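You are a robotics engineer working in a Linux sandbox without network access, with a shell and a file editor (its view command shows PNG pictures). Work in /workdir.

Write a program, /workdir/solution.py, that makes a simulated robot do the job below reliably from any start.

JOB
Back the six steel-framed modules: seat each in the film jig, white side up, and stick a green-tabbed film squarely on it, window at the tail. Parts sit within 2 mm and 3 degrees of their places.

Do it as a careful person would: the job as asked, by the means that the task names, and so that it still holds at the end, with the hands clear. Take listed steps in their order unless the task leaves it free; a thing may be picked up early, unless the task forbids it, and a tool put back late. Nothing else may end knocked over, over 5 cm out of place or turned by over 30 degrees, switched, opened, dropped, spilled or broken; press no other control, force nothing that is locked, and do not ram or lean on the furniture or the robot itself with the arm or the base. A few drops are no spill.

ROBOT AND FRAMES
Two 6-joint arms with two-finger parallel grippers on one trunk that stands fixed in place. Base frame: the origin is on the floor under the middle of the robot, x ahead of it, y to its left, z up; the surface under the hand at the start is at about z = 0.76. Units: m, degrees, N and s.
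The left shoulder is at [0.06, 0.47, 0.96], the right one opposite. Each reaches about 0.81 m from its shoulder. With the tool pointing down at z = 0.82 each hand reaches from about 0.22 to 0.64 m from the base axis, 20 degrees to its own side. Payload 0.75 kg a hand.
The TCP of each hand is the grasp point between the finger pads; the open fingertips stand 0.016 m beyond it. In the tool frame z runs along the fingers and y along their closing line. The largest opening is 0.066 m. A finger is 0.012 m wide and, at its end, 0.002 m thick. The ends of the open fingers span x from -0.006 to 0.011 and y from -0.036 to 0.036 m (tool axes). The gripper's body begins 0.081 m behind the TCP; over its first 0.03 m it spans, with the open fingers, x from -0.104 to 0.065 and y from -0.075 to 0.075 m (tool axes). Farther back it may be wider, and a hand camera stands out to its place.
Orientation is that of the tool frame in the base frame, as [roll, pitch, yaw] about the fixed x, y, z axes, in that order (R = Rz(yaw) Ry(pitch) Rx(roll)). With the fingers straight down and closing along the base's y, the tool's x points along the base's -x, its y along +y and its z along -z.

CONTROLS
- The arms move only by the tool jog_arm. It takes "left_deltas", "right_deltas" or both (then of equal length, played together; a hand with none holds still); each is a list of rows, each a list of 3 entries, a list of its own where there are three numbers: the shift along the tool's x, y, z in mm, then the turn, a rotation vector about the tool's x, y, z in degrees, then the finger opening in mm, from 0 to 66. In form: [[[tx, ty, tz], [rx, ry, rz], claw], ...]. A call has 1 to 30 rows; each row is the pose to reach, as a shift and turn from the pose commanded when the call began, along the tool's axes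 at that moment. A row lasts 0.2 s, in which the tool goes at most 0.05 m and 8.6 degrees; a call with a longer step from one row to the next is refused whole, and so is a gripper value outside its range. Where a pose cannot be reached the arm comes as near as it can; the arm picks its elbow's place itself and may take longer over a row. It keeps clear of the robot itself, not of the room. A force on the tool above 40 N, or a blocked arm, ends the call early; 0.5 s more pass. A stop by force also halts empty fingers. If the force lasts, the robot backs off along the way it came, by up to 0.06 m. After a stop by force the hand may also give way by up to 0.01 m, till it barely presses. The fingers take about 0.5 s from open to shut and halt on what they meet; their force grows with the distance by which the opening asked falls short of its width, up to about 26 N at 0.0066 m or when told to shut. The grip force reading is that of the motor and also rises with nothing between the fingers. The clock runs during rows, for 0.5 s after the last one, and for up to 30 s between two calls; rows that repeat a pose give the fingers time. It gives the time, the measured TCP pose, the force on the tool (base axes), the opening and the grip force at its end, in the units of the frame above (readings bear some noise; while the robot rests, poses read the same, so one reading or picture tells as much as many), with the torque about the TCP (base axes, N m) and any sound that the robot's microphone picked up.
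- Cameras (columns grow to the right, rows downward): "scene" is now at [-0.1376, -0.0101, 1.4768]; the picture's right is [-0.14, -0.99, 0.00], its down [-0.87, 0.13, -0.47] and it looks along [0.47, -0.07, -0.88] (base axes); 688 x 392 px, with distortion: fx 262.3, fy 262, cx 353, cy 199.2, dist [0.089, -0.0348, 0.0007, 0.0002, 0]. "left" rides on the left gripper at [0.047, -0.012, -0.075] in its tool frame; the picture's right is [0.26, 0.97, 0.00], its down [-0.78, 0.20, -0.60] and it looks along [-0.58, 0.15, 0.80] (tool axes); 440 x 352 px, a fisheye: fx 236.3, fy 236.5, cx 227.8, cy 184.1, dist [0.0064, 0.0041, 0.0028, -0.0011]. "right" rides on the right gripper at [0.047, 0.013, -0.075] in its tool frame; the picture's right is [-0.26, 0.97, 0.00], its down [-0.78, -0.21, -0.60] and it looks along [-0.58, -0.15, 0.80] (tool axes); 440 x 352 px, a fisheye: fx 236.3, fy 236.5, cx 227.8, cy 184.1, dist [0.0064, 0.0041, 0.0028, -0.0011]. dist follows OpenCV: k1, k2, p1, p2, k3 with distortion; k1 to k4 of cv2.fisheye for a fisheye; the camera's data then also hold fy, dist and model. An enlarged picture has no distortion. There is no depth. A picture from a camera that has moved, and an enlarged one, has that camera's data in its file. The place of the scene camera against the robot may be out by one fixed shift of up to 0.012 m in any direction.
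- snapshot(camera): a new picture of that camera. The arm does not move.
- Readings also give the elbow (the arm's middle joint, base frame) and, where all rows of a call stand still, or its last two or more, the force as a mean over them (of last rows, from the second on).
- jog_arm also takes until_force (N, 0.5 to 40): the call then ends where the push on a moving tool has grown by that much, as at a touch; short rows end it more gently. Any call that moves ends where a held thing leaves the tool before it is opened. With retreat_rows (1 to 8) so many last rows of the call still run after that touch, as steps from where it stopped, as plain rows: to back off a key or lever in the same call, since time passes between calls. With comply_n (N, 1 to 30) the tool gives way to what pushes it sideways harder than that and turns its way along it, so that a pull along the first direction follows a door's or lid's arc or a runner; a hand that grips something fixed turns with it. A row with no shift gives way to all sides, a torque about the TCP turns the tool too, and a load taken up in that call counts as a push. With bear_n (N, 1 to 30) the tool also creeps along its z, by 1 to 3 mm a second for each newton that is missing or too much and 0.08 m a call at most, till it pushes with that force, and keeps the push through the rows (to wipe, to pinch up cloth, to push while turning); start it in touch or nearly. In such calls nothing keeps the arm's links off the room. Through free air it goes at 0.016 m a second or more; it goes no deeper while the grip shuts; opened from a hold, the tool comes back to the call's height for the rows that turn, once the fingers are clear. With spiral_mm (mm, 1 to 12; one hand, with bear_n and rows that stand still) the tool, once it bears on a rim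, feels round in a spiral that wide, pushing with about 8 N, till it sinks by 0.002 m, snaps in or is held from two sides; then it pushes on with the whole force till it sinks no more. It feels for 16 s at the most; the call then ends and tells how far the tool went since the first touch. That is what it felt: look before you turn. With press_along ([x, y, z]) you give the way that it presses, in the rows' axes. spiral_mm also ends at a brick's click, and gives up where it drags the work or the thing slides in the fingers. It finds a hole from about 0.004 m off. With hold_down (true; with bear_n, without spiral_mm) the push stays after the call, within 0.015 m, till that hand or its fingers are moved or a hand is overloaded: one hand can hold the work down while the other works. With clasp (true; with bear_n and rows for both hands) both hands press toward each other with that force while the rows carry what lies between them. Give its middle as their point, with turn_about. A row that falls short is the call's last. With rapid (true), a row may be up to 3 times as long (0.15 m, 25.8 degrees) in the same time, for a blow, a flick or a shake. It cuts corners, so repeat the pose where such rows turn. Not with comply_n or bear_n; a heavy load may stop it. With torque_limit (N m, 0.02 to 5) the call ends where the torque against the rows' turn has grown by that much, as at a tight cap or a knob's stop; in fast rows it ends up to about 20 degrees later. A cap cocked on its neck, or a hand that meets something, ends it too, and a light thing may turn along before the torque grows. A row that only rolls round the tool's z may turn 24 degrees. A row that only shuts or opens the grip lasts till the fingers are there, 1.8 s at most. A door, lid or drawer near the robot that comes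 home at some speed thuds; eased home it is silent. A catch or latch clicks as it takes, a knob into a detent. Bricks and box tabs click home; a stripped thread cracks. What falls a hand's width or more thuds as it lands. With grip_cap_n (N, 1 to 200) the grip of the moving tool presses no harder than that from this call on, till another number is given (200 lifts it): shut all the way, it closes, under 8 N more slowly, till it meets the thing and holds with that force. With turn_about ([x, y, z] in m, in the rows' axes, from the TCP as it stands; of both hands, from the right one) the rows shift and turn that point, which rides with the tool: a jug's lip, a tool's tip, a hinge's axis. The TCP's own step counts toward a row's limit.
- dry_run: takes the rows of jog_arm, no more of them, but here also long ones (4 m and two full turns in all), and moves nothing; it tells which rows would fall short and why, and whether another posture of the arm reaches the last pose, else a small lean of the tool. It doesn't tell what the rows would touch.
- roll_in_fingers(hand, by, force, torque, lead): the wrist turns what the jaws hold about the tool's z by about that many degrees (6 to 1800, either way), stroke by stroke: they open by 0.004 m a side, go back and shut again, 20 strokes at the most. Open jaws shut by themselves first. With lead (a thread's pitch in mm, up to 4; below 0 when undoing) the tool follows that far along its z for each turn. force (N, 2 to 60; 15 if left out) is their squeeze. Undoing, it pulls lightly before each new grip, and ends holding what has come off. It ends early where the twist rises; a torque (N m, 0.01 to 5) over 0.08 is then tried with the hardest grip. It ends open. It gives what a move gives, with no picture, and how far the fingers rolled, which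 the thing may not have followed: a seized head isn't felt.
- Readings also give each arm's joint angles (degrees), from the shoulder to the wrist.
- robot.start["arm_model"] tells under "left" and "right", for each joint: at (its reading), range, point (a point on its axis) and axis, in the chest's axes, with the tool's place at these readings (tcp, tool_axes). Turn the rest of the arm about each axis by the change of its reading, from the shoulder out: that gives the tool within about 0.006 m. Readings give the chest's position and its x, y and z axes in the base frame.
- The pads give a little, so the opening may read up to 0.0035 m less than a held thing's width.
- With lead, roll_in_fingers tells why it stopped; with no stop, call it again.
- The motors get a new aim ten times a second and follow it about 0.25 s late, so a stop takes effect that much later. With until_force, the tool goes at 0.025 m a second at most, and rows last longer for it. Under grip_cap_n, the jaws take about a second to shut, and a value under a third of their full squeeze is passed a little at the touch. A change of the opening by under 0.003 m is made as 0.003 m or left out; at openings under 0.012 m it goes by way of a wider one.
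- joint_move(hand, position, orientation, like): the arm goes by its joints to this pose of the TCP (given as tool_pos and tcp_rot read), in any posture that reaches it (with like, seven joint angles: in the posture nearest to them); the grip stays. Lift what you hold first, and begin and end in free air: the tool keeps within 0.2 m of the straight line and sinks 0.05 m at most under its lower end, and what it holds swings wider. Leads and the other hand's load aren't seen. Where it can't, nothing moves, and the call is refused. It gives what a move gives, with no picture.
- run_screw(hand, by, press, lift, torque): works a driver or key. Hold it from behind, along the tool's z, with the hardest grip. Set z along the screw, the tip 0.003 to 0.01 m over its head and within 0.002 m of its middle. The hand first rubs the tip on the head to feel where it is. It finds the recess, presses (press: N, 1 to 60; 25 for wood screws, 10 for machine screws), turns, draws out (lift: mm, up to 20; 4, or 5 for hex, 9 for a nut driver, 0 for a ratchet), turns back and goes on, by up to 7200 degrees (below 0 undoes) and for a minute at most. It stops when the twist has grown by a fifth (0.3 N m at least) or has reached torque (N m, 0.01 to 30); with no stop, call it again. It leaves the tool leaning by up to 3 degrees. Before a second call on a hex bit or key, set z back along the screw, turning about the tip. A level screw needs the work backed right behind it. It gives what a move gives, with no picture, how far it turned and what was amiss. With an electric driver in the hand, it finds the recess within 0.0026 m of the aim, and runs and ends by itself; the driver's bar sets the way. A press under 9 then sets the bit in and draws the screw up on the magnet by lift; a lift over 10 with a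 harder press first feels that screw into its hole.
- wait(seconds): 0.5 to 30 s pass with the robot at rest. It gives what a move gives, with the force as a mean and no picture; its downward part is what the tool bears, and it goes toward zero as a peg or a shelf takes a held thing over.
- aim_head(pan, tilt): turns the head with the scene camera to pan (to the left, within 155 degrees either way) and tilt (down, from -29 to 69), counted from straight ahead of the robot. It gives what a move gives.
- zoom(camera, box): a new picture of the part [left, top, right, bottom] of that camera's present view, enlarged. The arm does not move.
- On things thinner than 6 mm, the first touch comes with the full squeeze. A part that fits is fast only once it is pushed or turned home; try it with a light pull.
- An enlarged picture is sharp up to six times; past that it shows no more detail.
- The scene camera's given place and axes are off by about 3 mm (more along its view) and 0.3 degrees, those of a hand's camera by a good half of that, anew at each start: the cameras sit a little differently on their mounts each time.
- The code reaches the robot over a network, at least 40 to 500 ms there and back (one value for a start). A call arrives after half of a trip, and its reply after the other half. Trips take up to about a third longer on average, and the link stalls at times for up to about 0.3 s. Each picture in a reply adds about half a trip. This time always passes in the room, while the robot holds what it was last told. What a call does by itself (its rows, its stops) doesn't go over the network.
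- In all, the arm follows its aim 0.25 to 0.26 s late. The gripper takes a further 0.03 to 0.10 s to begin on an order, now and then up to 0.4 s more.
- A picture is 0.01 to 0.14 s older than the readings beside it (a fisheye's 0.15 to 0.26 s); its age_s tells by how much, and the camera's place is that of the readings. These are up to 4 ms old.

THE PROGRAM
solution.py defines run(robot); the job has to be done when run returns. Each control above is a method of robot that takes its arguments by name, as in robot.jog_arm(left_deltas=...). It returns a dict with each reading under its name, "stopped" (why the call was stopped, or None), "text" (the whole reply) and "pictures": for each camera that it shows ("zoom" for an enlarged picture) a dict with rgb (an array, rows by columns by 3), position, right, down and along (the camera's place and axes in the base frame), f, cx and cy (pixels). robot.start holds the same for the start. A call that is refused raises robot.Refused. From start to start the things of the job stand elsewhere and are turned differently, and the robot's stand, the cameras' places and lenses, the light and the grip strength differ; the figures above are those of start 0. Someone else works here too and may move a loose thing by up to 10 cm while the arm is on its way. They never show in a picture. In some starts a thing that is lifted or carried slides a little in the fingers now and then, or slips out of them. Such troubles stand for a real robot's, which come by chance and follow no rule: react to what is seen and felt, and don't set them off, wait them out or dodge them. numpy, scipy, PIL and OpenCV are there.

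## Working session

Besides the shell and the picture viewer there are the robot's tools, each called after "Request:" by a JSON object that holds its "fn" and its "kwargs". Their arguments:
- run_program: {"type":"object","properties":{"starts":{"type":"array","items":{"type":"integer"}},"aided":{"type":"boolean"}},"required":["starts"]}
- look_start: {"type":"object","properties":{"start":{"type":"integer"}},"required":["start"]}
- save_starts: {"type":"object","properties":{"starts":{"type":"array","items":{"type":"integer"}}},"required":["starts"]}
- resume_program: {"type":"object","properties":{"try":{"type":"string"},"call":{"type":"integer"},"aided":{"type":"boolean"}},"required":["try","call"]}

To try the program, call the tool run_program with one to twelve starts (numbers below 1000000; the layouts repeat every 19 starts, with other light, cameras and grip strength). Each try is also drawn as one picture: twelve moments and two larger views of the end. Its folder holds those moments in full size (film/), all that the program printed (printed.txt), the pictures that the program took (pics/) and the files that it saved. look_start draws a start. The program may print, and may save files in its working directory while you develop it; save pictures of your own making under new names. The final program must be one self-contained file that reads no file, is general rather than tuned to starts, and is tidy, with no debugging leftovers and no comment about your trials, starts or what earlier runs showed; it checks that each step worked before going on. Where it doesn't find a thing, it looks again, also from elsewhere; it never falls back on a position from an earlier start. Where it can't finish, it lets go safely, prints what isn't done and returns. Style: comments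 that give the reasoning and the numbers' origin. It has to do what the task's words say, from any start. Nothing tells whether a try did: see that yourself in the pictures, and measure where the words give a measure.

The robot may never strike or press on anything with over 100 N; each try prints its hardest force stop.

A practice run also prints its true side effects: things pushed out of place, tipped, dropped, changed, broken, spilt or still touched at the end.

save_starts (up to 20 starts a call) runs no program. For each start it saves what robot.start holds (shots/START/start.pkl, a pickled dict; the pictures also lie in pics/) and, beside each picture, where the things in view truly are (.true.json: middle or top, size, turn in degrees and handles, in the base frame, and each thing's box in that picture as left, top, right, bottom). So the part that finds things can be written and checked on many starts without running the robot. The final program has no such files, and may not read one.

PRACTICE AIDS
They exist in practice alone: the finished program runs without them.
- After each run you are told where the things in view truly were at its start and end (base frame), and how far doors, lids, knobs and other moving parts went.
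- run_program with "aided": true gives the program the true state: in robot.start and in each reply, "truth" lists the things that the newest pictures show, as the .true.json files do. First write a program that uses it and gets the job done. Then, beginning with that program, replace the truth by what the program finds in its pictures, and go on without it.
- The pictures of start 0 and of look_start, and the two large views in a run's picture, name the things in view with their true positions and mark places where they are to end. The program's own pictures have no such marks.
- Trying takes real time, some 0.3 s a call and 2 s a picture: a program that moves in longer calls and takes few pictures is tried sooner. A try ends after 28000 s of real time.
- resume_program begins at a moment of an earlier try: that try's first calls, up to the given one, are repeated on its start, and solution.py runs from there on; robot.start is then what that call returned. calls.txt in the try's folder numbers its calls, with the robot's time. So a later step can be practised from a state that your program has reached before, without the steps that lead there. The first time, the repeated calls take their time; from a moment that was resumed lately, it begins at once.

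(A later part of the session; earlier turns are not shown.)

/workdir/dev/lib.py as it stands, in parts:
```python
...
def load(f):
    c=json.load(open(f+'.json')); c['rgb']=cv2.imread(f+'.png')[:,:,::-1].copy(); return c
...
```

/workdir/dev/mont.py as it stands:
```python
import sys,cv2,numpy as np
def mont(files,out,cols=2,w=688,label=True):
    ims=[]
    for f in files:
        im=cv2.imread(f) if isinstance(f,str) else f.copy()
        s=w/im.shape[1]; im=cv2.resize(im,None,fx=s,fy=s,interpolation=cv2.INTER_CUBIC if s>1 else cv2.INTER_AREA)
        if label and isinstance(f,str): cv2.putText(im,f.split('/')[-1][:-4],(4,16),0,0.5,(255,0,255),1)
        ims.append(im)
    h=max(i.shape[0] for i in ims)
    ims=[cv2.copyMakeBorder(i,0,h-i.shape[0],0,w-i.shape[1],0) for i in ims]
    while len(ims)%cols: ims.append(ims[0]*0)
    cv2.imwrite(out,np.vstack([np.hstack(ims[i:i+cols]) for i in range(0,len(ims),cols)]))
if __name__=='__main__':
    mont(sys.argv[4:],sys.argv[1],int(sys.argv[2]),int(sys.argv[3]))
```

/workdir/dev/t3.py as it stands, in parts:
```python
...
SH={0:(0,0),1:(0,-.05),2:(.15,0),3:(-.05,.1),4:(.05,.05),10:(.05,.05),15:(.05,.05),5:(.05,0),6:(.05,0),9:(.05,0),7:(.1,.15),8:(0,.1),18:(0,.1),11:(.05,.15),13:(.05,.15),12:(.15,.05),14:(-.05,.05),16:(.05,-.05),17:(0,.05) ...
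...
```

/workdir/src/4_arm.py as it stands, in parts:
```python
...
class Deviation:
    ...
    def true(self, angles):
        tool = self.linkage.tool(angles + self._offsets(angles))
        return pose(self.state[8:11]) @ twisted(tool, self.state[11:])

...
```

```bash
cd /workdir; cat src/7_hand.py src/8_job.py; cat dev/hooks.py; cat dev/lib.py build.sh
```

```text
# ---------------------------------------------------------------- handling the parts

class Hand(Arm):
    """An arm at work on the bench. Each approach ends with looks from close by, so that the
    last centimetres are measured from the thing itself and the arm's errors drop out."""

    def __init__(self, robot, side, planner):
        super().__init__(robot, side)
        self.planner, self.bench = planner, planner.bench
        # Before its own shoulder, a hand is out of the other's way and hides nothing of the job.
        self.home = pose((0.3, np.sign(self.linkage.shoulder[1]) * 0.45, 1.03)) @ DOWN
        self.parked = self.calibrated = False
        # The part in the fingers, and its pose in the tool's axes.
        self.part = self.held = None

    def _read(self, reply):
        super()._read(reply)
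        if "left the tool" in (reply.get("stopped") or ""):
            self.part = self.held = None

    def go(self, goal):
        """Travels clear of all things, with what the fingers hold."""
        heights = self.bench.heights(self.bench.others(self.part))
        points = finger_points((self.opening, self.claw))
        if self.part:
            points = np.vstack([points, apply(self.held, self.part.kind.points)])
        self.parked = False
        self.travel(goal, lambda tools: heights.lack_on_way(tools, points))

    def rise(self, height_mm):
        self.line(raised(self.pose, height_mm * MM))

    def park(self):
        if not self.parked:
            if self.command is not None:
                self.go(self.deviation.true(self.linkage.angles(self.home)))
            self.set_command(self.home)
            self.parked = True

    def view_of(self, *poses):
        """A picture of parts at these poses and of 15 mm round them, the fingers marked."""
        view = self.look(np.vstack([apply(T, ring(52, 42) * MM) for T in poses]))
        self.hide_fingers(view)
        return view

    def prepare(self):
        """Over the jig, whose pale plate sets off the black fingers, the camera's mount is
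        measured and the arm's deviation, up to 3 cm, is seen for the first time."""
        self.claw = FULL_OPENING
        for height in (50, 70, 90):
            points = apply(self.bench.jig, np.array(grid((-75, 0), (-50, 50), height, 25)) * MM)
            self.go(self.planner.best_pointing([self], points, MODULE.fingers)[1])
            view = self.look(apply(self.bench.jig, np.array(rectangle(*PLATE)) * MM))
            self.calibrated = self.calibrate(view)
            self.hide_fingers(view)
            if self.sight_jig(view, 32) and self.calibrated:
                return
        raise Trouble(f"the {self.side} hand's camera does not find the jig and the fingers")

    def sight_jig(self, view, reach_mm):
        """Corrects the arm's deviation by the jig, as far as the parts leave it in sight."""
        jig, hidden = self.bench.jig, view.hidden.copy()
        for part in self.bench.parts:
            if apart(part.pose, jig) < 0.25:
                for solid in part.kind.solids:
                    view.hide(apply(part.pose, solid))
        doubt = self.expect(jig, spread(0.1, 0.05))
        start = view.search(JIG, shifts(jig, reach_mm * MM, 2 * MM), doubt)
        fit = max((view.fit(JIG, T, jig, doubt) for T in (jig, start)), key=lambda fit: fit.length)
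        view.hidden = hidden
        if fit.share < 0.35 or fit.length < 150:
            return False
        self.orient(view, fit, jig, spread(0.1, 0.05))
        if self.part:
            self.part.pose = self.pose @ self.held
        return True

    def sight(self, view, part, learn=False):
        """Measures a part that lies within 14 mm of its supposed pose. The first sight of it
        also corrects the arm's deviation, unless the part seems to have been moved."""
        shape, known = part.kind.shape, spread(3, (2, 2, 1))
        doubt = self.expect(part.pose, known)
        start = view.search(shape, shifts(part.pose, 14 * MM, 2 * MM, (-8, -4, 0, 4, 8)),
                            spread(1.5, 2))
        fit = max((view.fit(shape, T, part.pose, 4 * doubt) for T in (part.pose, start)),
                  key=lambda fit: fit.share)
        if fit.share < 0.4 or view.match(shape, fit.pose[None])[0] < 0.3:
            raise Trouble(f"a {part.kind.name} is not where it was seen")
        moved = twist_between(part.pose, fit.pose)
        likely = moved @ inverse(doubt) @ moved < 25
        part.pose = self.orient(view, fit, part.pose, known) if learn and likely else fit.pose

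    def sight_held(self, view):
        """Measures the part in the fingers: it can slide between them and swing about their
        closing line, and hardly do else."""
        kind, expected = self.part.kind, self.pose @ self.held
        carry = adjoint(inverse(self.held) @ pose(TIP))
        play = carry @ spread((3, 1, 3), (3, 6, 1.5)) @ carry.T
        fit = max((view.fit(kind.shape, T, expected, play)
                   for T in (expected, view.search(kind.shape, expected[None], play))),
                  key=lambda fit: fit.share)
        if abs(self.opening - kind.width) > 4 or fit.share < 0.35:
            raise Trouble(f"the {kind.name} is not in the fingers as it should be")
        self.part.pose, self.held = fit.pose, inverse(self.pose) @ fit.pose

    def usable(self, part, tools, costs, allowance):
        """The cheapest of these poses of the tool, raised clear of things, or None."""
        heights, fingers = self.bench.heights(self.bench.others(part)), part.kind.fingers
        costs = costs + self.planner.tool_costs(self, tools, heights, fingers, allowance)
        tool = tools[costs.argmin()]
        return raised(tool, heights.lack(tool, fingers)) if costs.min() < np.inf else None

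    def pick(self, start, grasp):
        """Takes the part, and tells whether it did; seen from close by, the grasp may not suit."""
        part, kind = start.part, start.part.kind
        self.claw = kind.opening
        # Backed off like this, the camera has the whole part in sight past the fingers.
        self.go(raised(start.held @ grasp @ pose((0, 0, -20 * MM)), 28 * MM))
        for first in (True, False):
            self.sight(self.view_of(part.pose), part, learn=first)
            tool = self.usable(part, (part.pose @ start.lean @ grasp)[None], 0, kind.slack + MM)
            if tool is None:
                self.rise(20)
                return False
            # From here the fingertips are still 4 mm over a film's tab.
            self.settle(pose(17 * MM * part.pose[:3, 2]) @ tool, 1.0)
        self.line(tool, touching=True)
        self.part, self.held = part, inverse(self.pose) @ part.pose @ start.lean
        part.nest, part.pressed = None, False
        self.grip(kind.squeeze)
        self.line(raised(self.pose, 12 * MM), touching=True)
        self.rise(15)
        self.sight_held(self.view_of(self.pose @ self.held))
        return True

    def release_pose(self, place):
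        """Where the tool lets go of the part, as it now sits in the fingers."""
        leans = [(np.eye(4), 0)] + (LEANS[self.part.kind] if place.nest is not None else [])
        leans, costs = map(np.array, zip(*leans))
        tool = self.usable(self.part, place.pose @ leans @ inverse(self.held), costs,
                           Planner.DROP + 2 * MM)
        if tool is None:
            raise Trouble(f"the {self.part.kind.name} can't be put down as it is held")
        return tool

    def put(self, place):
        """Puts the part down, and tells whether it lies as it should. One that is only put
        aside may lie anyhow, since it is measured again when it is taken."""
        self.go(raised(self.release_pose(place), 35 * MM))
        # From 11 mm up a part is still 4 mm over the posts, whose lead-ins take 2.5 mm of error.
        for first in (True, False):
            view = self.view_of(place.pose, self.pose @ self.held)
            self.sight_held(view)
            if not self.sight_jig(view, 8) and place.nest is not None and first:
                raise Trouble("the jig is not in sight")
            self.settle(raised(self.release_pose(place), 11 * MM), 1.0)
        part = self.part
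        self.lower_and_open(self.release_pose(place))
        part.pose = place.pose
        seated = self.check(part, place.pose)
        if place.nest is None or place.level != KINDS.index(part.kind):
            return True
        part.nest = place.nest if seated else None
        return seated

    def lower_and_open(self, tool):
        self.line(tool, touching=True)
        self.grip(self.part.kind.opening)
        self.part = self.held = None
        self.line(raised(self.pose, 12 * MM), touching=True)
        self.rise(25)

    def check(self, part, T):
        """Whether the part lies at T, by well under the 2 mm and 3 degrees that the job allows."""
        view = self.view_of(T)
        self.sight_jig(view, 4)
        self.sight(view, part)
        miss = twist_between(T, part.pose)
        return (norm(miss[:2]) < 1.3 * MM and abs(miss[2]) < 1.5 * MM
                and norm(miss[3:5]) < 2 * DEG and abs(miss[5]) < 1.5 * DEG)

    def press_on(self, film, tool):
        """Presses the film on with shut fingers, in the middle, where the pedestal backs it."""
        seat = self.bench.seat(film.nest)
        self.claw = 0
        self.go(raised(tool, 30 * MM))
        self.sight_jig(self.view_of(seat), 8)
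        self.settle(raised(tool, 5 * MM), 1.5)
        self.line(raised(tool, -6 * MM), touching=True)
        self.press(10)
        self.claw = FILM.opening
        self.rise(35)
        film.pressed = self.check(film, seat)
        if not film.pressed:
            film.nest = None


# ---------------------------------------------------------------- the job

class Job:
    # The job takes 12 to 20 hops and 6 presses; the rest is for what slips or is moved.
    MOST_STEPS, MOST_SURVEYS = 70, 20

    def __init__(self, robot):
        self.robot, self.bench, self.overview = robot, Bench(), Overview(robot)
        self.planner = Planner(self.bench)
        self.hands = self.planner.arms = [Hand(robot, side, self.planner)
                                          for side in ("left", "right")]
        self.steps, self.working, self.origin, self.tools = 0, None, None, []

    def run(self):
        self.park()
        if not self.overview.find_jig():
            print("Not done: the jig was not found, so no module is backed.")
            return
        self.bench.furnish(self.overview.jig, self.overview.tall)
        for _ in range(self.MOST_SURVEYS):
            try:
                self.survey()
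                if not self.undone() or not self.work():
                    break
            except (Trouble, self.robot.Refused) as trouble:
                print(f"{trouble}; looking again")
                self.recover()
        self.park()
        print("Not done: " + ", ".join(self.undone()) if self.undone()
              else "All six modules are seated and backed.")

    def undone(self):
        lacks = ["has no module", "has no film"]
        return [f"nest {nest + 1} {lacks[level]}" for nest, level in enumerate(self.bench.levels())
                if level < 2] + [f"the film in nest {film.nest + 1} is not pressed on"
                                 for film in self.unpressed()]

    def unpressed(self):
        return [film for film in self.bench.seated(FILM) if not film.pressed]

    def park(self, but=None):
        for hand in self.hands:
            if hand is not but:
                hand.park()

    def use(self, hand):
        """Only one hand is over the bench at a time."""
        self.park(but=hand)
        self.working = hand
        return hand

    def survey(self):
        """Finds the parts anew with the head's camera. What was seated has to be seen in its seat
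        again. A hidden module stays, unless its pedestal shows or it is found to lie askew."""
        self.park()
        bench = self.bench
        view = self.overview.look_at_jig(bench.jig)
        sure = [film for film in bench.seated(FILM) if lies_at(view, FILM, bench.seat(film.nest))]
        backed, hidden = [film.nest for film in sure], []
        for module in bench.seated(MODULE):
            seat = bench.seat(module.nest)
            if module.nest in backed or lies_at(view, MODULE, seat):
                sure.append(module)
            elif view.share("orange", apply(seat, ring(24, 12, -3) * MM)) < 0.2:
                hidden.append(module)

        def with_hidden(parts):
            return parts + [module for module in hidden if not any(
                part.kind is MODULE and norm(part.tab - module.tab) < 12 * MM for part in parts)]

        parts, views = self.overview.find_parts(
            sure, lambda parts: len(with_hidden(parts)) >= 2 * len(NESTS))
        bench.parts = with_hidden(parts)
        bench.note_spots(views)

    def work(self):
        """Goes on as long as there is something to do, and tells whether there was."""
        for hand in self.hands:
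            if not hand.calibrated:
                self.use(hand).prepare()
        before = self.steps
        while self.steps < self.MOST_STEPS and self.step():
            self.steps += 1
        return self.steps > before

    def step(self):
        for film in self.unpressed():
            middle = apply(self.bench.seat(film.nest), [(-1 * MM, 0, 5 * MM)])
            hand, tool = self.planner.best_pointing(self.hands, middle, finger_points((0,)))
            self.tools = [tool]
            self.use(hand).press_on(film, tool)
            return True
        hop = self.planner.next_hop()
        if hop is not None:
            self.move(*hop)
        return hop is not None

    def move(self, start, place):
        _, hand, grasp = self.planner.best_grasp(start, place)
        self.origin, self.tools = start.held, [start.held @ grasp, place.held @ grasp]
        if not (self.use(hand).pick(start, grasp) and hand.put(place)):
            self.planner.failures += self.tools

    def recover(self):
        """Puts what the hand holds back where it came from, and lifts the hand clear."""
        hand = self.working
        if hand is None or hand.parked:
            return
        self.planner.failures += self.tools
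        try:
            hand.rise(30)
            if hand.part:
                tool = raised(self.origin @ inverse(hand.held), 3 * MM)
                hand.go(raised(tool, 20 * MM))
                hand.lower_and_open(tool)
        except (Trouble, self.robot.Refused):
            hand.grip(FULL_OPENING)
            hand.part = hand.held = None
            hand.rise(30)


def run(robot):
    Job(robot).run()

# ---- DEV ONLY
import pickle, time, traceback
np.set_printoptions(linewidth=220,precision=1,suppress=True)
def tw(t): return np.r_[t[:3]*1000,t[3:]/DEG]
def pp(T): return np.r_[T[:3,3]*1000,Rotation.from_matrix(T[:3,:3]).as_euler('xyz',degrees=True)]
LOG=open('log.txt','w'); NOW=[0.0]; N=[0]; TRUTH={}
def log(*a):
    print(f'{NOW[0]:6.1f}',*a,file=LOG,flush=True)
def draw(view,items,scale=2):
    im=cv2.resize(np.clip(view.rgb,0,255).astype(np.uint8)[:,:,::-1],None,fx=scale,fy=scale,interpolation=cv2.INTER_CUBIC)
    h=cv2.resize(view.hidden,None,fx=scale,fy=scale,interpolation=cv2.INTER_NEAREST)>0; im[h,0]=np.minimum(im[h,0].astype(int)+40,255)
    for shape,T in items:
        i,px,n,sp=view._silhouette(shape,T)
        if len(i)==0: continue
        d,ok=view._edges(px,apply(T,shape.points[i])[:,2],n,shape.colour[i],2.5)
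        for u,o,dd in zip(px,ok,d): cv2.circle(im,tuple(np.round((u+.5)*scale-.5).astype(int)),1 if scale>1 else 0,((0,255,0) if abs(dd)<1 else (0,255,255)) if o else (255,0,255),-1)
    return im
def save(v,items,name):
    N[0]+=1; cv2.imwrite(f'o{N[0]:03d}_{name}.jpg',draw(v,items),[cv2.IMWRITE_JPEG_QUALITY,80]); return f'o{N[0]:03d}'
def wrap(cls,name):
    def deco(f):
        old=getattr(cls,name); setattr(cls,name,lambda self,*a,**k: f(old,self,*a,**k))
    return deco
FITS=[]; TOUCH=[False]
@wrap(Arm,'press')
def _(old,self,n):
    TOUCH[0]=True; old(self,n); TOUCH[0]=False
_lies=lies_at
def lies_at(view,kind,T):
    FITS.clear(); r=_lies(view,kind,T); sh,f=bestfit(); log('     lies',kind.name,r,'%.2f m%.2f'%(f.share,view.match(sh,f.pose[None])[0]),tw(twist_between(T,f.pose))); return r
@wrap(View,'fit')
def _(old,self,shape,*a,**k):
    r=old(self,shape,*a,**k); FITS.append((shape,r)); return r
def bestfit(key='share'):
    shape,f=max(FITS,key=lambda x:getattr(x[1],key)); return shape,f
@wrap(Arm,'_read')
def _(old,self,reply):
    old(self,reply); NOW[0]=reply['time_s']
@wrap(Arm,'_jog')
def _(old,self,commands):
    q0,c0=self.angles,self.command
    try:
        old(self,commands)
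        with open('jogs.pkl','ab') as f: pickle.dump((self.side,q0,c0,np.array(commands),self.angles,self.part.kind.name if self.part else None,self.lags.copy(),TOUCH[0],list(self.reply[self.side+'_force']),NOW[0]),f)
    except Trouble:
        log('   STOP',self.reply['stopped'],'DRY',DRY[0][:300]); raise
    if 'reach' in self.reply['text']: log('   REACH',[l for l in self.reply['text'].split('\n') if 'reach' in l])
    snd=[v for k,v in self.reply.items() if 'sound' in k or 'heard' in k]
    if snd and snd[0]: log('   sound',snd)
@wrap(Arm,'line')
def _(old,self,goal,touching=False):
    TOUCH[0]=touching; old(self,goal,touching); TOUCH[0]=False; m=(apply(self.pose,TIP)-apply(goal,TIP))*1000
    log('      line','T' if touching else ' ',m,'turn %.1f'%(norm(twist_between(goal,self.pose)[3:])/DEG),'F',np.array(self.reply[self.side+'_force']))
@wrap(Arm,'travel')
def _(old,self,goal,lack):
    old(self,goal,lack); log('      travel',self.side,pp(goal),(apply(self.pose,TIP)-apply(goal,TIP))*1000,'q',self.angles/DEG)
@wrap(Arm,'grip')
def _(old,self,claw):
    old(self,claw); log('      grip',claw,'%.1f'%self.opening,self.reply[self.side+'_grip_force'],'F',np.array(self.reply[self.side+'_force']))
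@wrap(Arm,'calibrate')
def _(old,self,view):
    FITS.clear(); r=old(self,view); sh,f=bestfit(); log('   calibrate',self.side,'%.2f'%f.share,tw(twist_between(self.given_mount,self.mount)),save(view,[(sh,self.pose)],'cal')); return r
@wrap(Hand,'sight_jig')
def _(old,self,view,reach):
    FITS.clear(); P=self.pose; r=old(self,view,reach); sh,f=bestfit('length')
    log('    jig',r,'%.2f %d'%(f.share,f.length),'tip moved',(apply(self.pose,TIP)-apply(P,TIP))*1000,tw(twist_between(P,self.pose))[3:],
        save(view,[(JIG,self.bench.jig if r else f.pose)]+([(self.part.kind.shape,self.part.pose)] if self.part else []),'jig')); return r
@wrap(Hand,'sight')
def _(old,self,view,part,learn=False):
    FITS.clear(); P=self.pose; cam=view.camera; T=part.pose
    try: old(self,view,part,learn)
    finally:
        sh,f=bestfit(); Q=view.camera@inverse(cam)@f.pose
        log('    sight',part.kind.name,'%.2f %d m%.2f'%(f.share,f.length,view.match(sh,Q[None])[0]),'off',tw(twist_between(T,f.pose)),'now',pp(Q),'tip moved',(apply(self.pose,TIP)-apply(P,TIP))*1000,save(view,[(sh,Q)],'see'))
@wrap(Hand,'sight_held')
def _(old,self,view):
    FITS.clear(); G=self.held
    try: old(self,view)
    finally:
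        sh,f=bestfit(); log('    held','%.2f %d m%.2f'%(f.share,f.length,view.match(sh,f.pose[None])[0]),'w %.1f'%self.opening,self.reply[self.side+'_grip_force'],'slip',tw(twist_between(self.pose@G,f.pose)),save(view,[(sh,f.pose)],'held') if f.share<0.55 or norm(twist_between(self.pose@G,f.pose)[:3])>.002 else '')
@wrap(Hand,'check')
def _(old,self,part,T):
    r=old(self,part,T); log('  CHECK',r,tw(twist_between(T,part.pose))); return r
@wrap(Hand,'pick')
def _(old,self,start,grasp):
    log(' pick',self.side,start.part.kind.name,pp(start.held),'tilt %.0f x %.0f'%(np.degrees(np.arcsin(grasp[2,0])),apply(grasp,TIP)[0]*1000)); r=old(self,start,grasp)
    if not r: log('  PICK GIVEN UP')
    return r
@wrap(Hand,'put')
def _(old,self,place):
    log(' put',place.nest,place.level,pp(place.held)); return old(self,place)
@wrap(Hand,'press_on')
def _(old,self,film,tool):
    log(' press',self.side,film.nest,pp(tool)); return old(self,film,tool)
@wrap(Job,'survey')
def _(old,self):
    t=time.process_time(); old(self); log('SURVEY',len(self.bench.parts),self.bench.levels(),'spots',[len(s) for s in self.bench.spots.values()],'cpu %.1f'%(time.process_time()-t),'jig',pp(self.bench.jig),'tall',[p*1000 for p in self.overview.tall])
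    for p in self.bench.loose(): log('     ',p.kind.name,pp(p.pose))
@wrap(Overview,'find_parts')
def _(old,self,known,enough):
    parts,views=old(self,known,enough)
    for v in views[:4]: save(v,[(p.kind.shape,p.pose) for p in parts],'survey')
    return parts,views
@wrap(Job,'recover')
def _(old,self):
    log('TROUBLE',traceback.format_exc().strip().split('\n')[-1]); old(self)
@wrap(Job,'step')
def _(old,self):
    if self.steps>=STEPS: return False
    return old(self)
_run=run
DRY=['']
class Spy:
    def __init__(s,r): s.r=r
    def __getattr__(s,n): return getattr(s.r,n)
    def dry_run(s,**k):
        r=s.r.dry_run(**k); DRY[0]=r['text']; return r
def run(robot):
    robot=Spy(robot); Job.MOST_SURVEYS=6
    try: _run(robot)
    finally: log('END cpu %.0f'%time.process_time())
import glob,json,cv2,numpy as np,pickle
for _f in sorted(glob.glob('/workdir/src/[1-9]_*.py')): exec(compile(open(_f).read(),_f,'exec'))
np.set_printoptions(linewidth=200,precision=2,suppress=True)
def load(f):
    c=json.load(open(f+'.json')); c['rgb']=cv2.imread(f+'.png')[:,:,::-1].copy(); return c
def draw(view,items,scale=2):
    im=cv2.resize(np.clip(view.rgb,0,255).astype(np.uint8)[:,:,::-1],None,fx=scale,fy=scale,interpolation=cv2.INTER_CUBIC)
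    h=cv2.resize(view.hidden,None,fx=scale,fy=scale,interpolation=cv2.INTER_NEAREST)>0; im[h,0]=np.minimum(im[h,0].astype(int)+50,255)
    for shape,T in items:
        i,px,n,sp=view._silhouette(shape,T)
        if len(i)==0: continue
        d,ok=view._edges(px,apply(T,shape.points[i])[:,2],n,shape.colour[i],2.5)
        for u,o,dd in zip(px,ok,d): cv2.circle(im,tuple(np.round((u+.5)*scale-.5).astype(int)),1 if scale>1 else 0,((0,255,0) if abs(dd)<1 else (0,255,255)) if o else (255,0,255),-1)
    return im
def tw(t): return np.r_[t[:3]*1000,t[3:]/DEG]
from mont import mont
def undist(c,box=(100,10,340,250),size=440):
    from geo import proj,camR
    f=315.3; cx,cy=237.6,331.6; R=camR(c)
    u,v=np.meshgrid(np.arange(size),np.arange(size)); P=np.stack([(u-cx)/f,(v-cy)/f,np.ones(u.shape)],-1)@R.T+np.array(c['position'])
    uv=proj(c,P).astype(np.float32); d=dict(c); d.update(rgb=cv2.remap(c['rgb'],uv[...,0],uv[...,1],cv2.INTER_CUBIC),f=f,cx=cx,cy=cy); return d
def loadlog(f):
    out=[]
    with open(f,'rb') as h:
        while True:
            try: out.append(pickle.load(h))
            except EOFError: return out
#!/bin/bash
# usage: build.sh [dev [steps]]
cd /workdir
cat src/[0-9]_*.py > solution.py
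if [ "$1" = dev ]; then cat dev/hooks.py >> solution.py; echo "STEPS=${2:-999}" >> solution.py; fi
python3 -m py_compile solution.py && wc solution.py
```

View /workdir/start0/pics/000_scene.png

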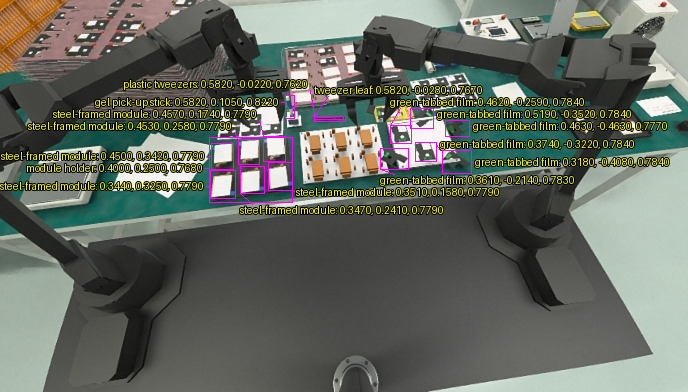

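```bash
cd /workdir; ls runs/023_start3 | head -20; ls runs/023_start3/pics | head -20; ls runs/023_start3 | grep survey; ls shots/0 shots/0/pics; cat dev/t3.py; python3 -c "
import json,glob
for l in range(19):
    f=glob.glob(f'shots/{l}/pics/*scene.true.json')[0]
    d=json.load(open(f))
    if l==0: print(json.dumps(d)[:3000])
"
```

```text
calls.txt
film
film.png
jogs.pkl
log.txt
o001_survey.jpg
o002_survey.jpg
o003_survey.jpg
o004_cal.jpg
o005_jig.jpg
o006_cal.jpg
o007_jig.jpg
o008_see.jpg
o009_see.jpg
o010_held.jpg
o011_jig.jpg
o012_jig.jpg
o013_jig.jpg
o014_see.jpg
o015_see.jpg
000_left.json
000_left.png
000_right.json
000_right.png
000_scene.json
000_scene.png
004_scene.json
004_scene.png
005_zoom.json
005_zoom.png
006_zoom.json
006_zoom.png
007_zoom.json
007_zoom.png
008_zoom.json
008_zoom.png
009_zoom.json
009_zoom.png
010_zoom.json
010_zoom.png
o001_survey.jpg
o002_survey.jpg
o003_survey.jpg
o054_survey.jpg
o055_survey.jpg
o056_survey.jpg
o086_survey.jpg
o087_survey.jpg
o088_survey.jpg
o093_survey.jpg
o094_survey.jpg
o095_survey.jpg
o099_survey.jpg
o100_survey.jpg
o101_survey.jpg
o146_survey.jpg
o147_survey.jpg
o148_survey.jpg
shots/0:
pics
start.pkl

shots/0/pics:
000_left.json
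000_left.png
000_left.true.json
000_right.json
000_right.png
000_right.true.json
000_scene.json
000_scene.png
000_scene.true.json
import sys,time,pickle; sys.path.insert(0,'/workdir/dev')
from lib import *
SH={0:(0,0),1:(0,-.05),2:(.15,0),3:(-.05,.1),4:(.05,.05),10:(.05,.05),15:(.05,.05),5:(.05,0),6:(.05,0),9:(.05,0),7:(.1,.15),8:(0,.1),18:(0,.1),11:(.05,.15),13:(.05,.15),12:(.15,.05),14:(-.05,.05),16:(.05,-.05),17:(0,.05)}
class R: pass
def world(i,err=(0,0)):
    r=R(); r.start=pickle.load(open(f'/workdir/shots/{i}/start.pkl','rb')); arms=[Arm(r,s) for s in('left','right')]
    for a in arms: a.deviation.state[8:10]=err
    dx,dy=SH[i]; J=level((0.41+dx,-0.05+dy,JIG_Z),0); b=Bench(); b.furnish(J,[np.array([0.582+dx,0.105+dy,0.845])])
    d=json.load(open(f'/workdir/shots/{i}/pics/000_scene.true.json')); d=d if isinstance(d,list) else d['things']
    for t in d:
        if t['name']=='steel-framed module':
            T=level((*t['centre'][:2],0.78),t['yaw']*DEG)@pose((-.010,.006,0)); b.parts.append(Part(MODULE,T)); b.spots[MODULE]+=[T,T@level((0,0,0),np.pi)]
        if t['name']=='green-tabbed film':
            b.parts.append(Part(FILM,level((*t['centre'][:2],t['centre'][2]-.0093),t['yaw']*DEG)))
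    for x in (.374,.403,.433,.462):
        for y in(-.262,-.292,-.322,-.352,-.382):
            for yaw in (0,): b.spots[FILM].append(level((x+dx,y+dy,.7745),yaw*DEG))
    return b,arms
def tiltof(kind,g): 
    return round(np.degrees(np.arcsin(-g[2,0])) if False else np.degrees(np.arcsin(g[2,0]))), round(apply(g,TIP)[0]*1000)
if __name__=='__main__':
  err=np.array([float(x) for x in sys.argv[1].split(',')])*MM
  for i in map(int,sys.argv[2:]):
    b,arms=world(i,err); P=Planner(b); P.arms=arms; t=time.time(); out=[]
    for n in range(40):
        hop=P.next_hop()
        if hop is None: break
        start,place=hop; part=start.part; c,arm,g=P.best_grasp(start,place); tag='~%d'%round(tilt_of(start.lean)/DEG) if start.leaning else ''
        lack=b.heights(b.others(part)).lack(place.held@g,part.kind.fingers)
        out.append(f"{tag}{part.kind.name[0]}{'' if part.nest is None else part.nest}>{'s' if place.nest is None else place.nest}{'b' if part.kind is FILM and place.nest is not None and place.level==0 else ''}{'~%d'%round(tilt_of(place.held)/DEG) if place.leaning else ''}{arm.side[0].upper()}{tiltof(part.kind,g)[0]}"+(f"x{tiltof(part.kind,g)[1]}" if part.kind is MODULE else '')+(f"+{lack*1000:.0f}" if lack>.0005 else '')+(f"r{min(arm.room_at(place.held@g),arm.room_at(start.held@g))/DEG:.0f}" if c>5 else ''))
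        part.pose=place.pose; part.nest=place.nest if place.nest is not None and place.level==KINDS.index(part.kind) else None
    print(i,len(b.parts),sum(b.levels()),'hops',len(out),f'{time.time()-t:.0f}s',' '.join(out),flush=True)
{"time_s": 0.0, "things": [{"name": "steel-framed module", "centre": [0.344, 0.325, 0.779], "size": [0.094, 0.067, 0.003], "yaw": -1.0, "tilt": 0, "foot_top_z": [0.777, 0.78], "box": [210, 170, 235, 198]}, {"name": "green-tabbed film", "centre": [0.361, -0.214, 0.783], "size": [0.073, 0.054, 0.019], "yaw": -136.0, "tilt": 5, "foot_top_z": [0.77, 0.796], "box": [380, 148, 408, 169]}, {"name": "steel-framed module", "centre": [0.347, 0.241, 0.779], "size": [0.094, 0.067, 0.003], "yaw": 0.0, "tilt": 0, "foot_top_z": [0.777, 0.78], "box": [240, 166, 264, 193]}, {"name": "green-tabbed film", "centre": [0.374, -0.322, 0.784], "size": [0.073, 0.054, 0.019], "yaw": 0.0, "tilt": 0, "foot_top_z": [0.774, 0.793], "box": [415, 142, 436, 161]}, {"name": "steel-framed module", "centre": [0.351, 0.158, 0.779], "size": [0.094, 0.067, 0.003], "yaw": 5.0, "tilt": 0, "foot_top_z": [0.777, 0.78], "box": [268, 162, 292, 190]}, {"name": "green-tabbed film", "centre": [0.318, -0.408, 0.784], "size": [0.073, 0.054, 0.019], "yaw": -146.0, "tilt": 0, "foot_top_z": [0.775, 0.794], "box": [442, 150, 471, 173]}, {"name": "steel-framed module", "centre": [0.45, 0.342, 0.779], "size": [0.094, 0.067, 0.003], "yaw": -177.0, "tilt": 0, "foot_top_z": [0.777, 0.78], "box": [211, 143, 233, 169]}, {"name": "green-tabbed film", "centre": [0.462, -0.259, 0.784], "size": [0.073, 0.054, 0.019], "yaw": 0.0, "tilt": 0, "foot_top_z": [0.774, 0.793], "box": [390, 125, 411, 143]}, {"name": "steel-framed module", "centre": [0.453, 0.258, 0.779], "size": [0.094, 0.067, 0.003], "yaw": 179.0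, "tilt": 0, "foot_top_z": [0.777, 0.78], "box": [238, 139, 259, 164]}, {"name": "green-tabbed film", "centre": [0.519, -0.352, 0.784], "size": [0.073, 0.054, 0.019], "yaw": 118.0, "tilt": 1, "foot_top_z": [0.775, 0.794], "box": [410, 108, 433, 128]}, {"name": "steel-framed module", "centre": [0.457, 0.174, 0.779], "size": [0.094, 0.067, 0.003], "yaw": -178.0, "tilt": 0, "foot_top_z": [0.777, 0.78], "box": [263, 136, 285, 161]}, {"name": "green-tabbed film", "centre": [0.463, -0.463, 0.777], "size": [0.073, 0.054, 0.019], "yaw": -65.0, "tilt": 10, "foot_top_z": [0.76, 0.794], "box": [445, 120, 469, 136]}, {"name": "module holder", "centre": [0.4, 0.25, 0.768], "size": [0.244, 0.208, 0.017], "yaw": -88.0, "tilt": 0, "foot_top_z": [0.76, 0.777], "box": [209, 137, 292, 202]}, {"name": "gel pick-up stick", "centre": [0.582, 0.105, 0.822], "size": [0.012, 0.012, 0.108], "yaw": 90.0, "tilt": 0, "foot_top_z": [0.768, 0.876], "box": [285, 95, 294, 118]}, {"name": "tweezer leaf", "centre": [0.582, -0.028, 0.767], "moves": "turns", "axis": [1.0, 0.0, 0.0], "pivot": [0.582, -0.076, 0.763], "now": 5.0, "shut_open": [5.0, 0.0], "box": [314, 116, 343, 119]}, {"name": "plastic tweezers", "centre": [0.582, -0.022, 0.762], "size": [0.115, 0.011, 0.004], "yaw": 90.0, "tilt": 0, "foot_top_z": [0.76, 0.764], "box": [314, 116, 345, 121]}]}
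```

```bash
cd /workdir; python3 -c "
import cv2,glob
im=cv2.imread('runs/023_start3/pics/009_zoom.png'); print(im.shape)
cv2.imwrite('v/a.png',cv2.resize(im,None,fx=1.6,fy=1.6,interpolation=cv2.INTER_CUBIC))
"; python3 - <<'E'
import sys; sys.path.insert(0,'/workdir/dev')
import json,numpy as np
from t3 import SH
for i in range(19):
    d=json.load(open(f'/workdir/shots/{i}/pics/000_scene.true.json'))['things']; dx,dy=SH[i]
    print(i,SH[i],' | '.join('%d %d %d y%d t%d'%((t['centre'][0]-.41-dx)*1000,(t['centre'][1]+.05-dy)*1000,t['foot_top_z'][0]*1000,t['yaw'],t['tilt']) for t in d if t['name']=='green-tabbed film'))
E
```

```text
(389, 688, 3)
0 (0, 0) -48 -163 770 y-136 t5 | -35 -272 774 y0 t0 | -91 -358 775 y-146 t0 | 52 -209 774 y0 t0 | 109 -302 775 y118 t1 | 53 -413 760 y-65 t10
1 (0, -0.05) -47 -187 774 y-106 t0 | -35 -272 774 y0 t0 | -94 -388 773 y10 t1 | 52 -209 774 y0 t0 | 52 -272 774 y0 t0 | 52 -335 774 y0 t0
2 (0.15, 0) -35 -209 774 y0 t0 | -35 -272 774 y0 t0 | -50 -420 760 y-46 t0 | 52 -209 774 y0 t0 | 52 -272 774 y0 t0 | 51 -390 760 y-91 t16
3 (-0.05, 0.1) -85 -174 773 y-169 t1 | -73 -308 774 y-12 t1 | -82 -395 772 y175 t2 | 52 -209 774 y0 t0 | 52 -272 774 y0 t0 | 40 -380 760 y5 t26
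4 (0.05, 0.05) -70 -163 774 y95 t1 | -35 -272 774 y0 t0 | -91 -392 773 y-26 t1 | 52 -208 774 y0 t0 | 52 -272 774 y0 t0 | 30 -378 760 y27 t19
5 (0.05, 0) -35 -209 774 y0 t0 | -35 -272 774 y0 t0 | -35 -335 774 y0 t0 | 111 -147 774 y132 t0 | 52 -272 774 y0 t0 | 52 -335 774 y0 t0
6 (0.05, 0) -35 -209 774 y0 t0 | -35 -272 774 y0 t0 | -73 -400 773 y88 t1 | 52 -209 774 y0 t0 | 52 -272 774 y0 t0 | 114 -392 773 y-37 t1
7 (0.1, 0.15) -78 -152 773 y9 t1 | -36 -271 774 y0 t0 | -41 -364 774 y92 t1 | 110 -153 773 y48 t1 | 52 -271 774 y0 t0 | 52 -334 774 y0 t0
8 (0, 0.1) -51 -180 774 y-76 t0 | -35 -272 774 y0 t0 | -46 -390 773 y116 t2 | 70 -166 774 y15 t1 | 82 -286 774 y0 t1 | 101 -376 773 y-163 t1
9 (0.05, 0) -52 -154 774 y-172 t1 | -92 -256 773 y171 t1 | -93 -351 773 y-154 t1 | 52 -209 774 y0 t0 | 52 -272 774 y0 t0 | 61 -371 773 y94 t1
10 (0.05, 0.05) -83 -182 773 y-84 t1 | -35 -272 774 y0 t0 | -93 -356 773 y171 t1 | 46 -170 774 y161 t0 | 80 -255 774 y-3 t0 | 17 -389 760 y-45 t14
11 (0.05, 0.15) -35 -209 774 y0 t0 | -35 -271 774 y0 t0 | -65 -385 774 y107 t1 | 52 -209 774 y0 t0 | 52 -271 774 y0 t0 | 66 -353 774 y-28 t0
12 (0.15, 0.05) -78 -174 774 y116 t1 | -35 -272 774 y0 t0 | -83 -368 774 y103 t0 | 52 -208 774 y0 t0 | 52 -272 774 y0 t0 | 44 -404 760 y165 t13
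13 (0.05, 0.15) -91 -172 773 y2 t1 | -35 -271 774 y0 t0 | -68 -358 774 y26 t1 | 50 -199 774 y174 t0 | 52 -271 774 y0 t0 | 78 -370 774 y-101 t1
14 (-0.05, 0.05) -79 -184 774 y120 t1 | -35 -272 774 y0 t0 | -78 -371 774 y75 t1 | 52 -208 774 y0 t0 | 52 -272 774 y0 t0 | 107 -384 773 y-29 t1
15 (0.05, 0.05) -35 -208 774 y0 t0 | -35 -272 774 y0 t0 | -98 -417 760 y-70 t0 | 52 -208 774 y0 t0 | 52 -272 774 y0 t0 | 104 -377 773 y44 t1
16 (0.05, -0.05) -88 -169 773 y57 t1 | -35 -272 774 y0 t0 | -81 -357 773 y149 t1 | 79 -174 774 y-94 t1 | 52 -272 774 y0 t0 | 69 -379 774 y11 t1
17 (0, 0.05) -84 -179 774 y-107 t1 | -35 -272 774 y0 t0 | -79 -378 773 y-42 t1 | 22 -190 774 y-168 t0 | 52 -272 774 y0 t0 | 77 -359 774 y-65 t1
18 (0, 0.1) -59 -158 773 y102 t1 | -35 -272 774 y0 t0 | -70 -380 773 y4 t1 | 52 -209 774 y0 t0 | 52 -272 774 y0 t0 | 77 -367 774 y92 t0
```

View /workdir/v/a.png

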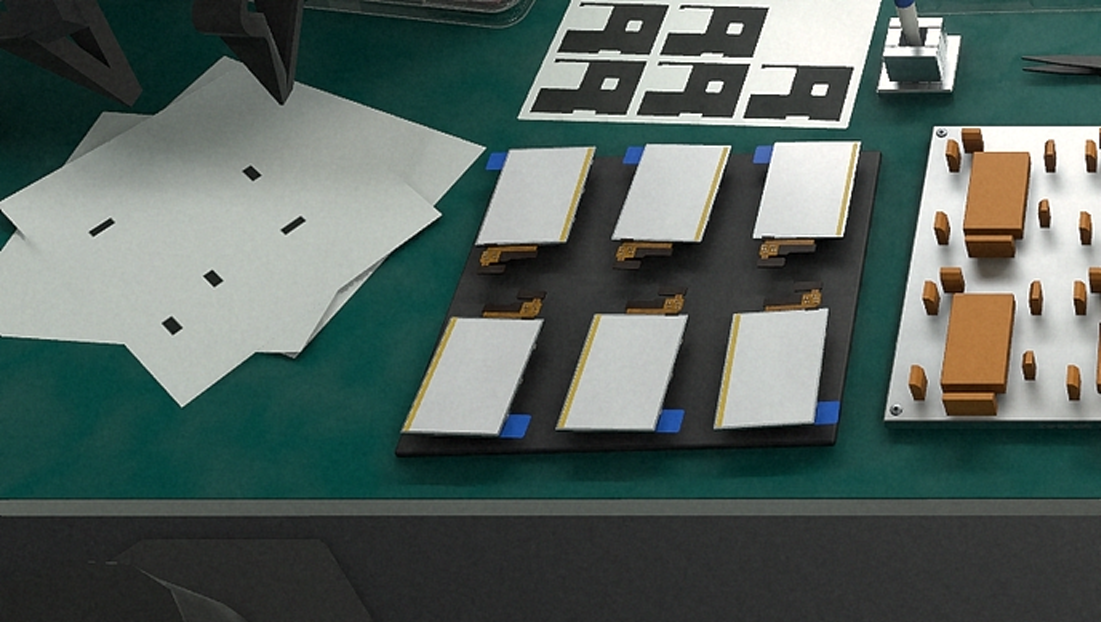

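```bash
cd /workdir; python3 -c "
import cv2,glob
im=cv2.imread('runs/023_start3/pics/010_zoom.png'); print(im.shape)
cv2.imwrite('v/a.png',cv2.resize(im,None,fx=1.8,fy=1.8,interpolation=cv2.INTER_CUBIC))
"; grep -E "pick|put|press|TROUBLE|STOP|CHECK|SURVEY|REACH|END|GIVEN" runs/023_start3/log.txt | cut -c1-130 | tail -62
```

```text
(389, 688, 3)
 308.5   CHECK True [-0.3 -0.1  0.5  0.6 -0.3  0.1]
 308.5  pick left module [ 406.3  433.9  777.3   -0.2   -0.1 -177.7] tilt 20 x 8
 331.8  put 3 0 [406.8 -30.3 785.    0.    0.    0. ]
 351.0 TROUBLE <run_path>.Trouble: the left hand does not get to its place
 380.2 SURVEY 12 (1, 1, 1, 0, 1, 1) spots [12, 54] cpu 2.5 jig [353.8  57.7 782.    0.    0.    0. ] tall [array([ 638.5, -374.2, 
 380.2  pick right module [300.8  58.  785.4   0.3  -0.3  -0.1] tilt -0 x 2
 407.1  put 3 0 [406.8 -30.3 785.    0.    0.    0. ]
 424.7   CHECK False [ 1.7  1.7  3.7 -7.  -6.3  0.9]
 424.7  pick right module [408.5 -28.6 788.7  -7.1  -6.2   1.3] tilt -0 x 2
 448.8  put 3 0 [406.8 -30.3 785.    0.    0.    0. ]
 462.3   CHECK True [ 0.8 -0.1 -0.3  0.7  1.6 -0. ]
 473.4  pick left module [ 406.2  435.9  778.5   -0.2   -0.3 -177.4] tilt 10 x 2
 499.9  put 1 0 [300.8  57.7 785.    0.    0.    0. ]
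 522.2   CHECK True [-0.2  0.1  0.4  0.9  0.   0.2]
 532.4  pick right film [ 406.3 -151.5  773.1    0.    -0.2    0.1] tilt 10 x -35
 551.0  put 3 1 [406.8 -30.3 785.    0.    0.    0. ]
 564.4   CHECK True [ 0.3 -0.6  0.5  0.2 -0.2  0.3]
 564.4  press right 3 [409.8 -30.3 806.  180.    0.  180. ]
 582.2   CHECK True [ 0.4 -0.7  0.7 -0.2  0.4  0.2]
 592.9  pick left film [ 266.8 -116.1  775.     0.2    0.7 -168.7] tilt 27 x -35
 619.8  put 5 1 [406.7 145.7 785.    0.    0.    0. ]
 622.4    STOP stopped in row 9 (left hand): the force on the tool passed its limit at 40 N (the readings are from after the stop)
 622.4 TROUBLE <run_path>.Trouble: stopped in row 9 (left hand): the force on the tool passed its limit at 40 N (the readings are 
 624.2    STOP stopped in row 6 (left hand): the force on the tool passed its limit at 40 N (the readings are from after the stop)
 639.1 SURVEY 13 (1, 1, 1, 2, 1, 1) spots [12, 54] cpu 2.2 jig [353.8  57.7 782.    0.    0.    0. ] tall [array([ 638.5, -374.2, 
 639.1  pick left film [ 260.7  -98.7  773.     1.2    0.5 -166.5] tilt -10 x -35
 671.8  put 5 1 [406.7 145.7 785.    0.    0.    0. ]
 682.7 TROUBLE <run_path>.Trouble: the film is not in the fingers as it should be
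 715.3 SURVEY 13 (1, 1, 1, 2, 1, 1) spots [12, 54] cpu 2.2 jig [353.8  57.7 782.    0.    0.    0. ] tall [array([ 638.5, -374.2, 
 715.3  pick right film [ 260.7  -99.3  773.2    0.1    0.1 -167.1] tilt 20 x -35
 743.2  put 1 1 [300.8  57.7 785.    0.    0.    0. ]
 743.2 TROUBLE <run_path>.Trouble: the film can't be put down as it is held
 764.8 SURVEY 12 (1, 1, 1, 2, 1, 1) spots [12, 54] cpu 2.0 jig [353.8  57.7 782.    0.    0.    0. ] tall [array([ 638.5, -374.2, 
 764.8  pick right film [ 262.2  -95.1  779.2   -9.8    2.6 -169.6] tilt -0 x -35
 792.1  put 1 1 [300.8  57.7 785.    0.    0.    0. ]
 814.0   CHECK False [ 1.3 -0.7  0.8  0.5 -0.2  0.4]
 826.4  pick left film [302.1  57.  785.8   0.5  -0.2   0.4] tilt -0 x -35
 845.0  put 5 1 [406.7 145.7 785.    0.    0.    0. ]
 864.4   CHECK False [ 1.1 -1.1  1.2 -0.8  0.6 -0.1]
 873.5  pick right film [ 404.8 -214.   775.2    0.3    0.1    0.1] tilt -20 x -35
 894.3  put 1 1 [300.8  57.7 785.    0.    0.    0. ]
 909.8   CHECK True [ 0.  -0.1  1.   0.2  0.3 -0.2]
 920.4  press left 1 [306.5  57.7 805.9 180.  -10.  180. ]
 937.8   CHECK True [ 0.2  0.1  0.7  0.1  0.4 -0.3]
 937.8  pick left film [407.8 144.7 786.2  -0.8   0.6  -0.1] tilt 10 x -35
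 956.8  put 5 1 [406.7 145.7 785.    0.    0.    0. ]
 974.7   CHECK True [-0.5 -0.7  0.7  0.5  0.6  0.2]
 974.7  press left 5 [412.5 145.7 805.9 180.  -10.  180. ]
 989.9   CHECK True [-0.5 -0.7  0.4 -0.7  0.3  0.2]
 999.0  pick right film [ 391.4 -316.9  776.1   25.3   -2.2    5. ] tilt 20 x -35
1018.9  put 4 1 [406.8  57.7 785.    0.    0.    0. ]
1041.1   CHECK True [ 0.  -0.8  0.4 -0.4 -0.1  0. ]
1051.8  press left 4 [ 412.3   59.5  805.9 -180.   -10.  -165. ]
1073.1   CHECK True [ 0.1 -0.8  0.7  0.5  0.5  0. ]
1083.8  pick right film [ 279.8 -250.1  775.2    0.2   -0.1  -11.8] tilt 27 x -35
1101.5  put 0 1 [300.8 -30.3 785.    0.    0.    0. ]
1106.1 TROUBLE <run_path>.Trouble: the film is not in the fingers as it should be
1127.9 SURVEY 12 (1, 2, 1, 2, 2, 2) spots [12, 54] cpu 1.4 jig [353.8  57.7 782.    0.    0.    0. ] tall [array([ 638.5, -374.2, 
1127.9  pick right film [ 269.5 -336.6  775.3   -1.     0.8  174.8] tilt 27 x -35
1151.5  put 2 1 [300.7 145.7 785.    0.    0.    0. ]
1151.5 TROUBLE <run_path>.Trouble: the film can't be put down as it is held
1171.8 END cpu 60
```

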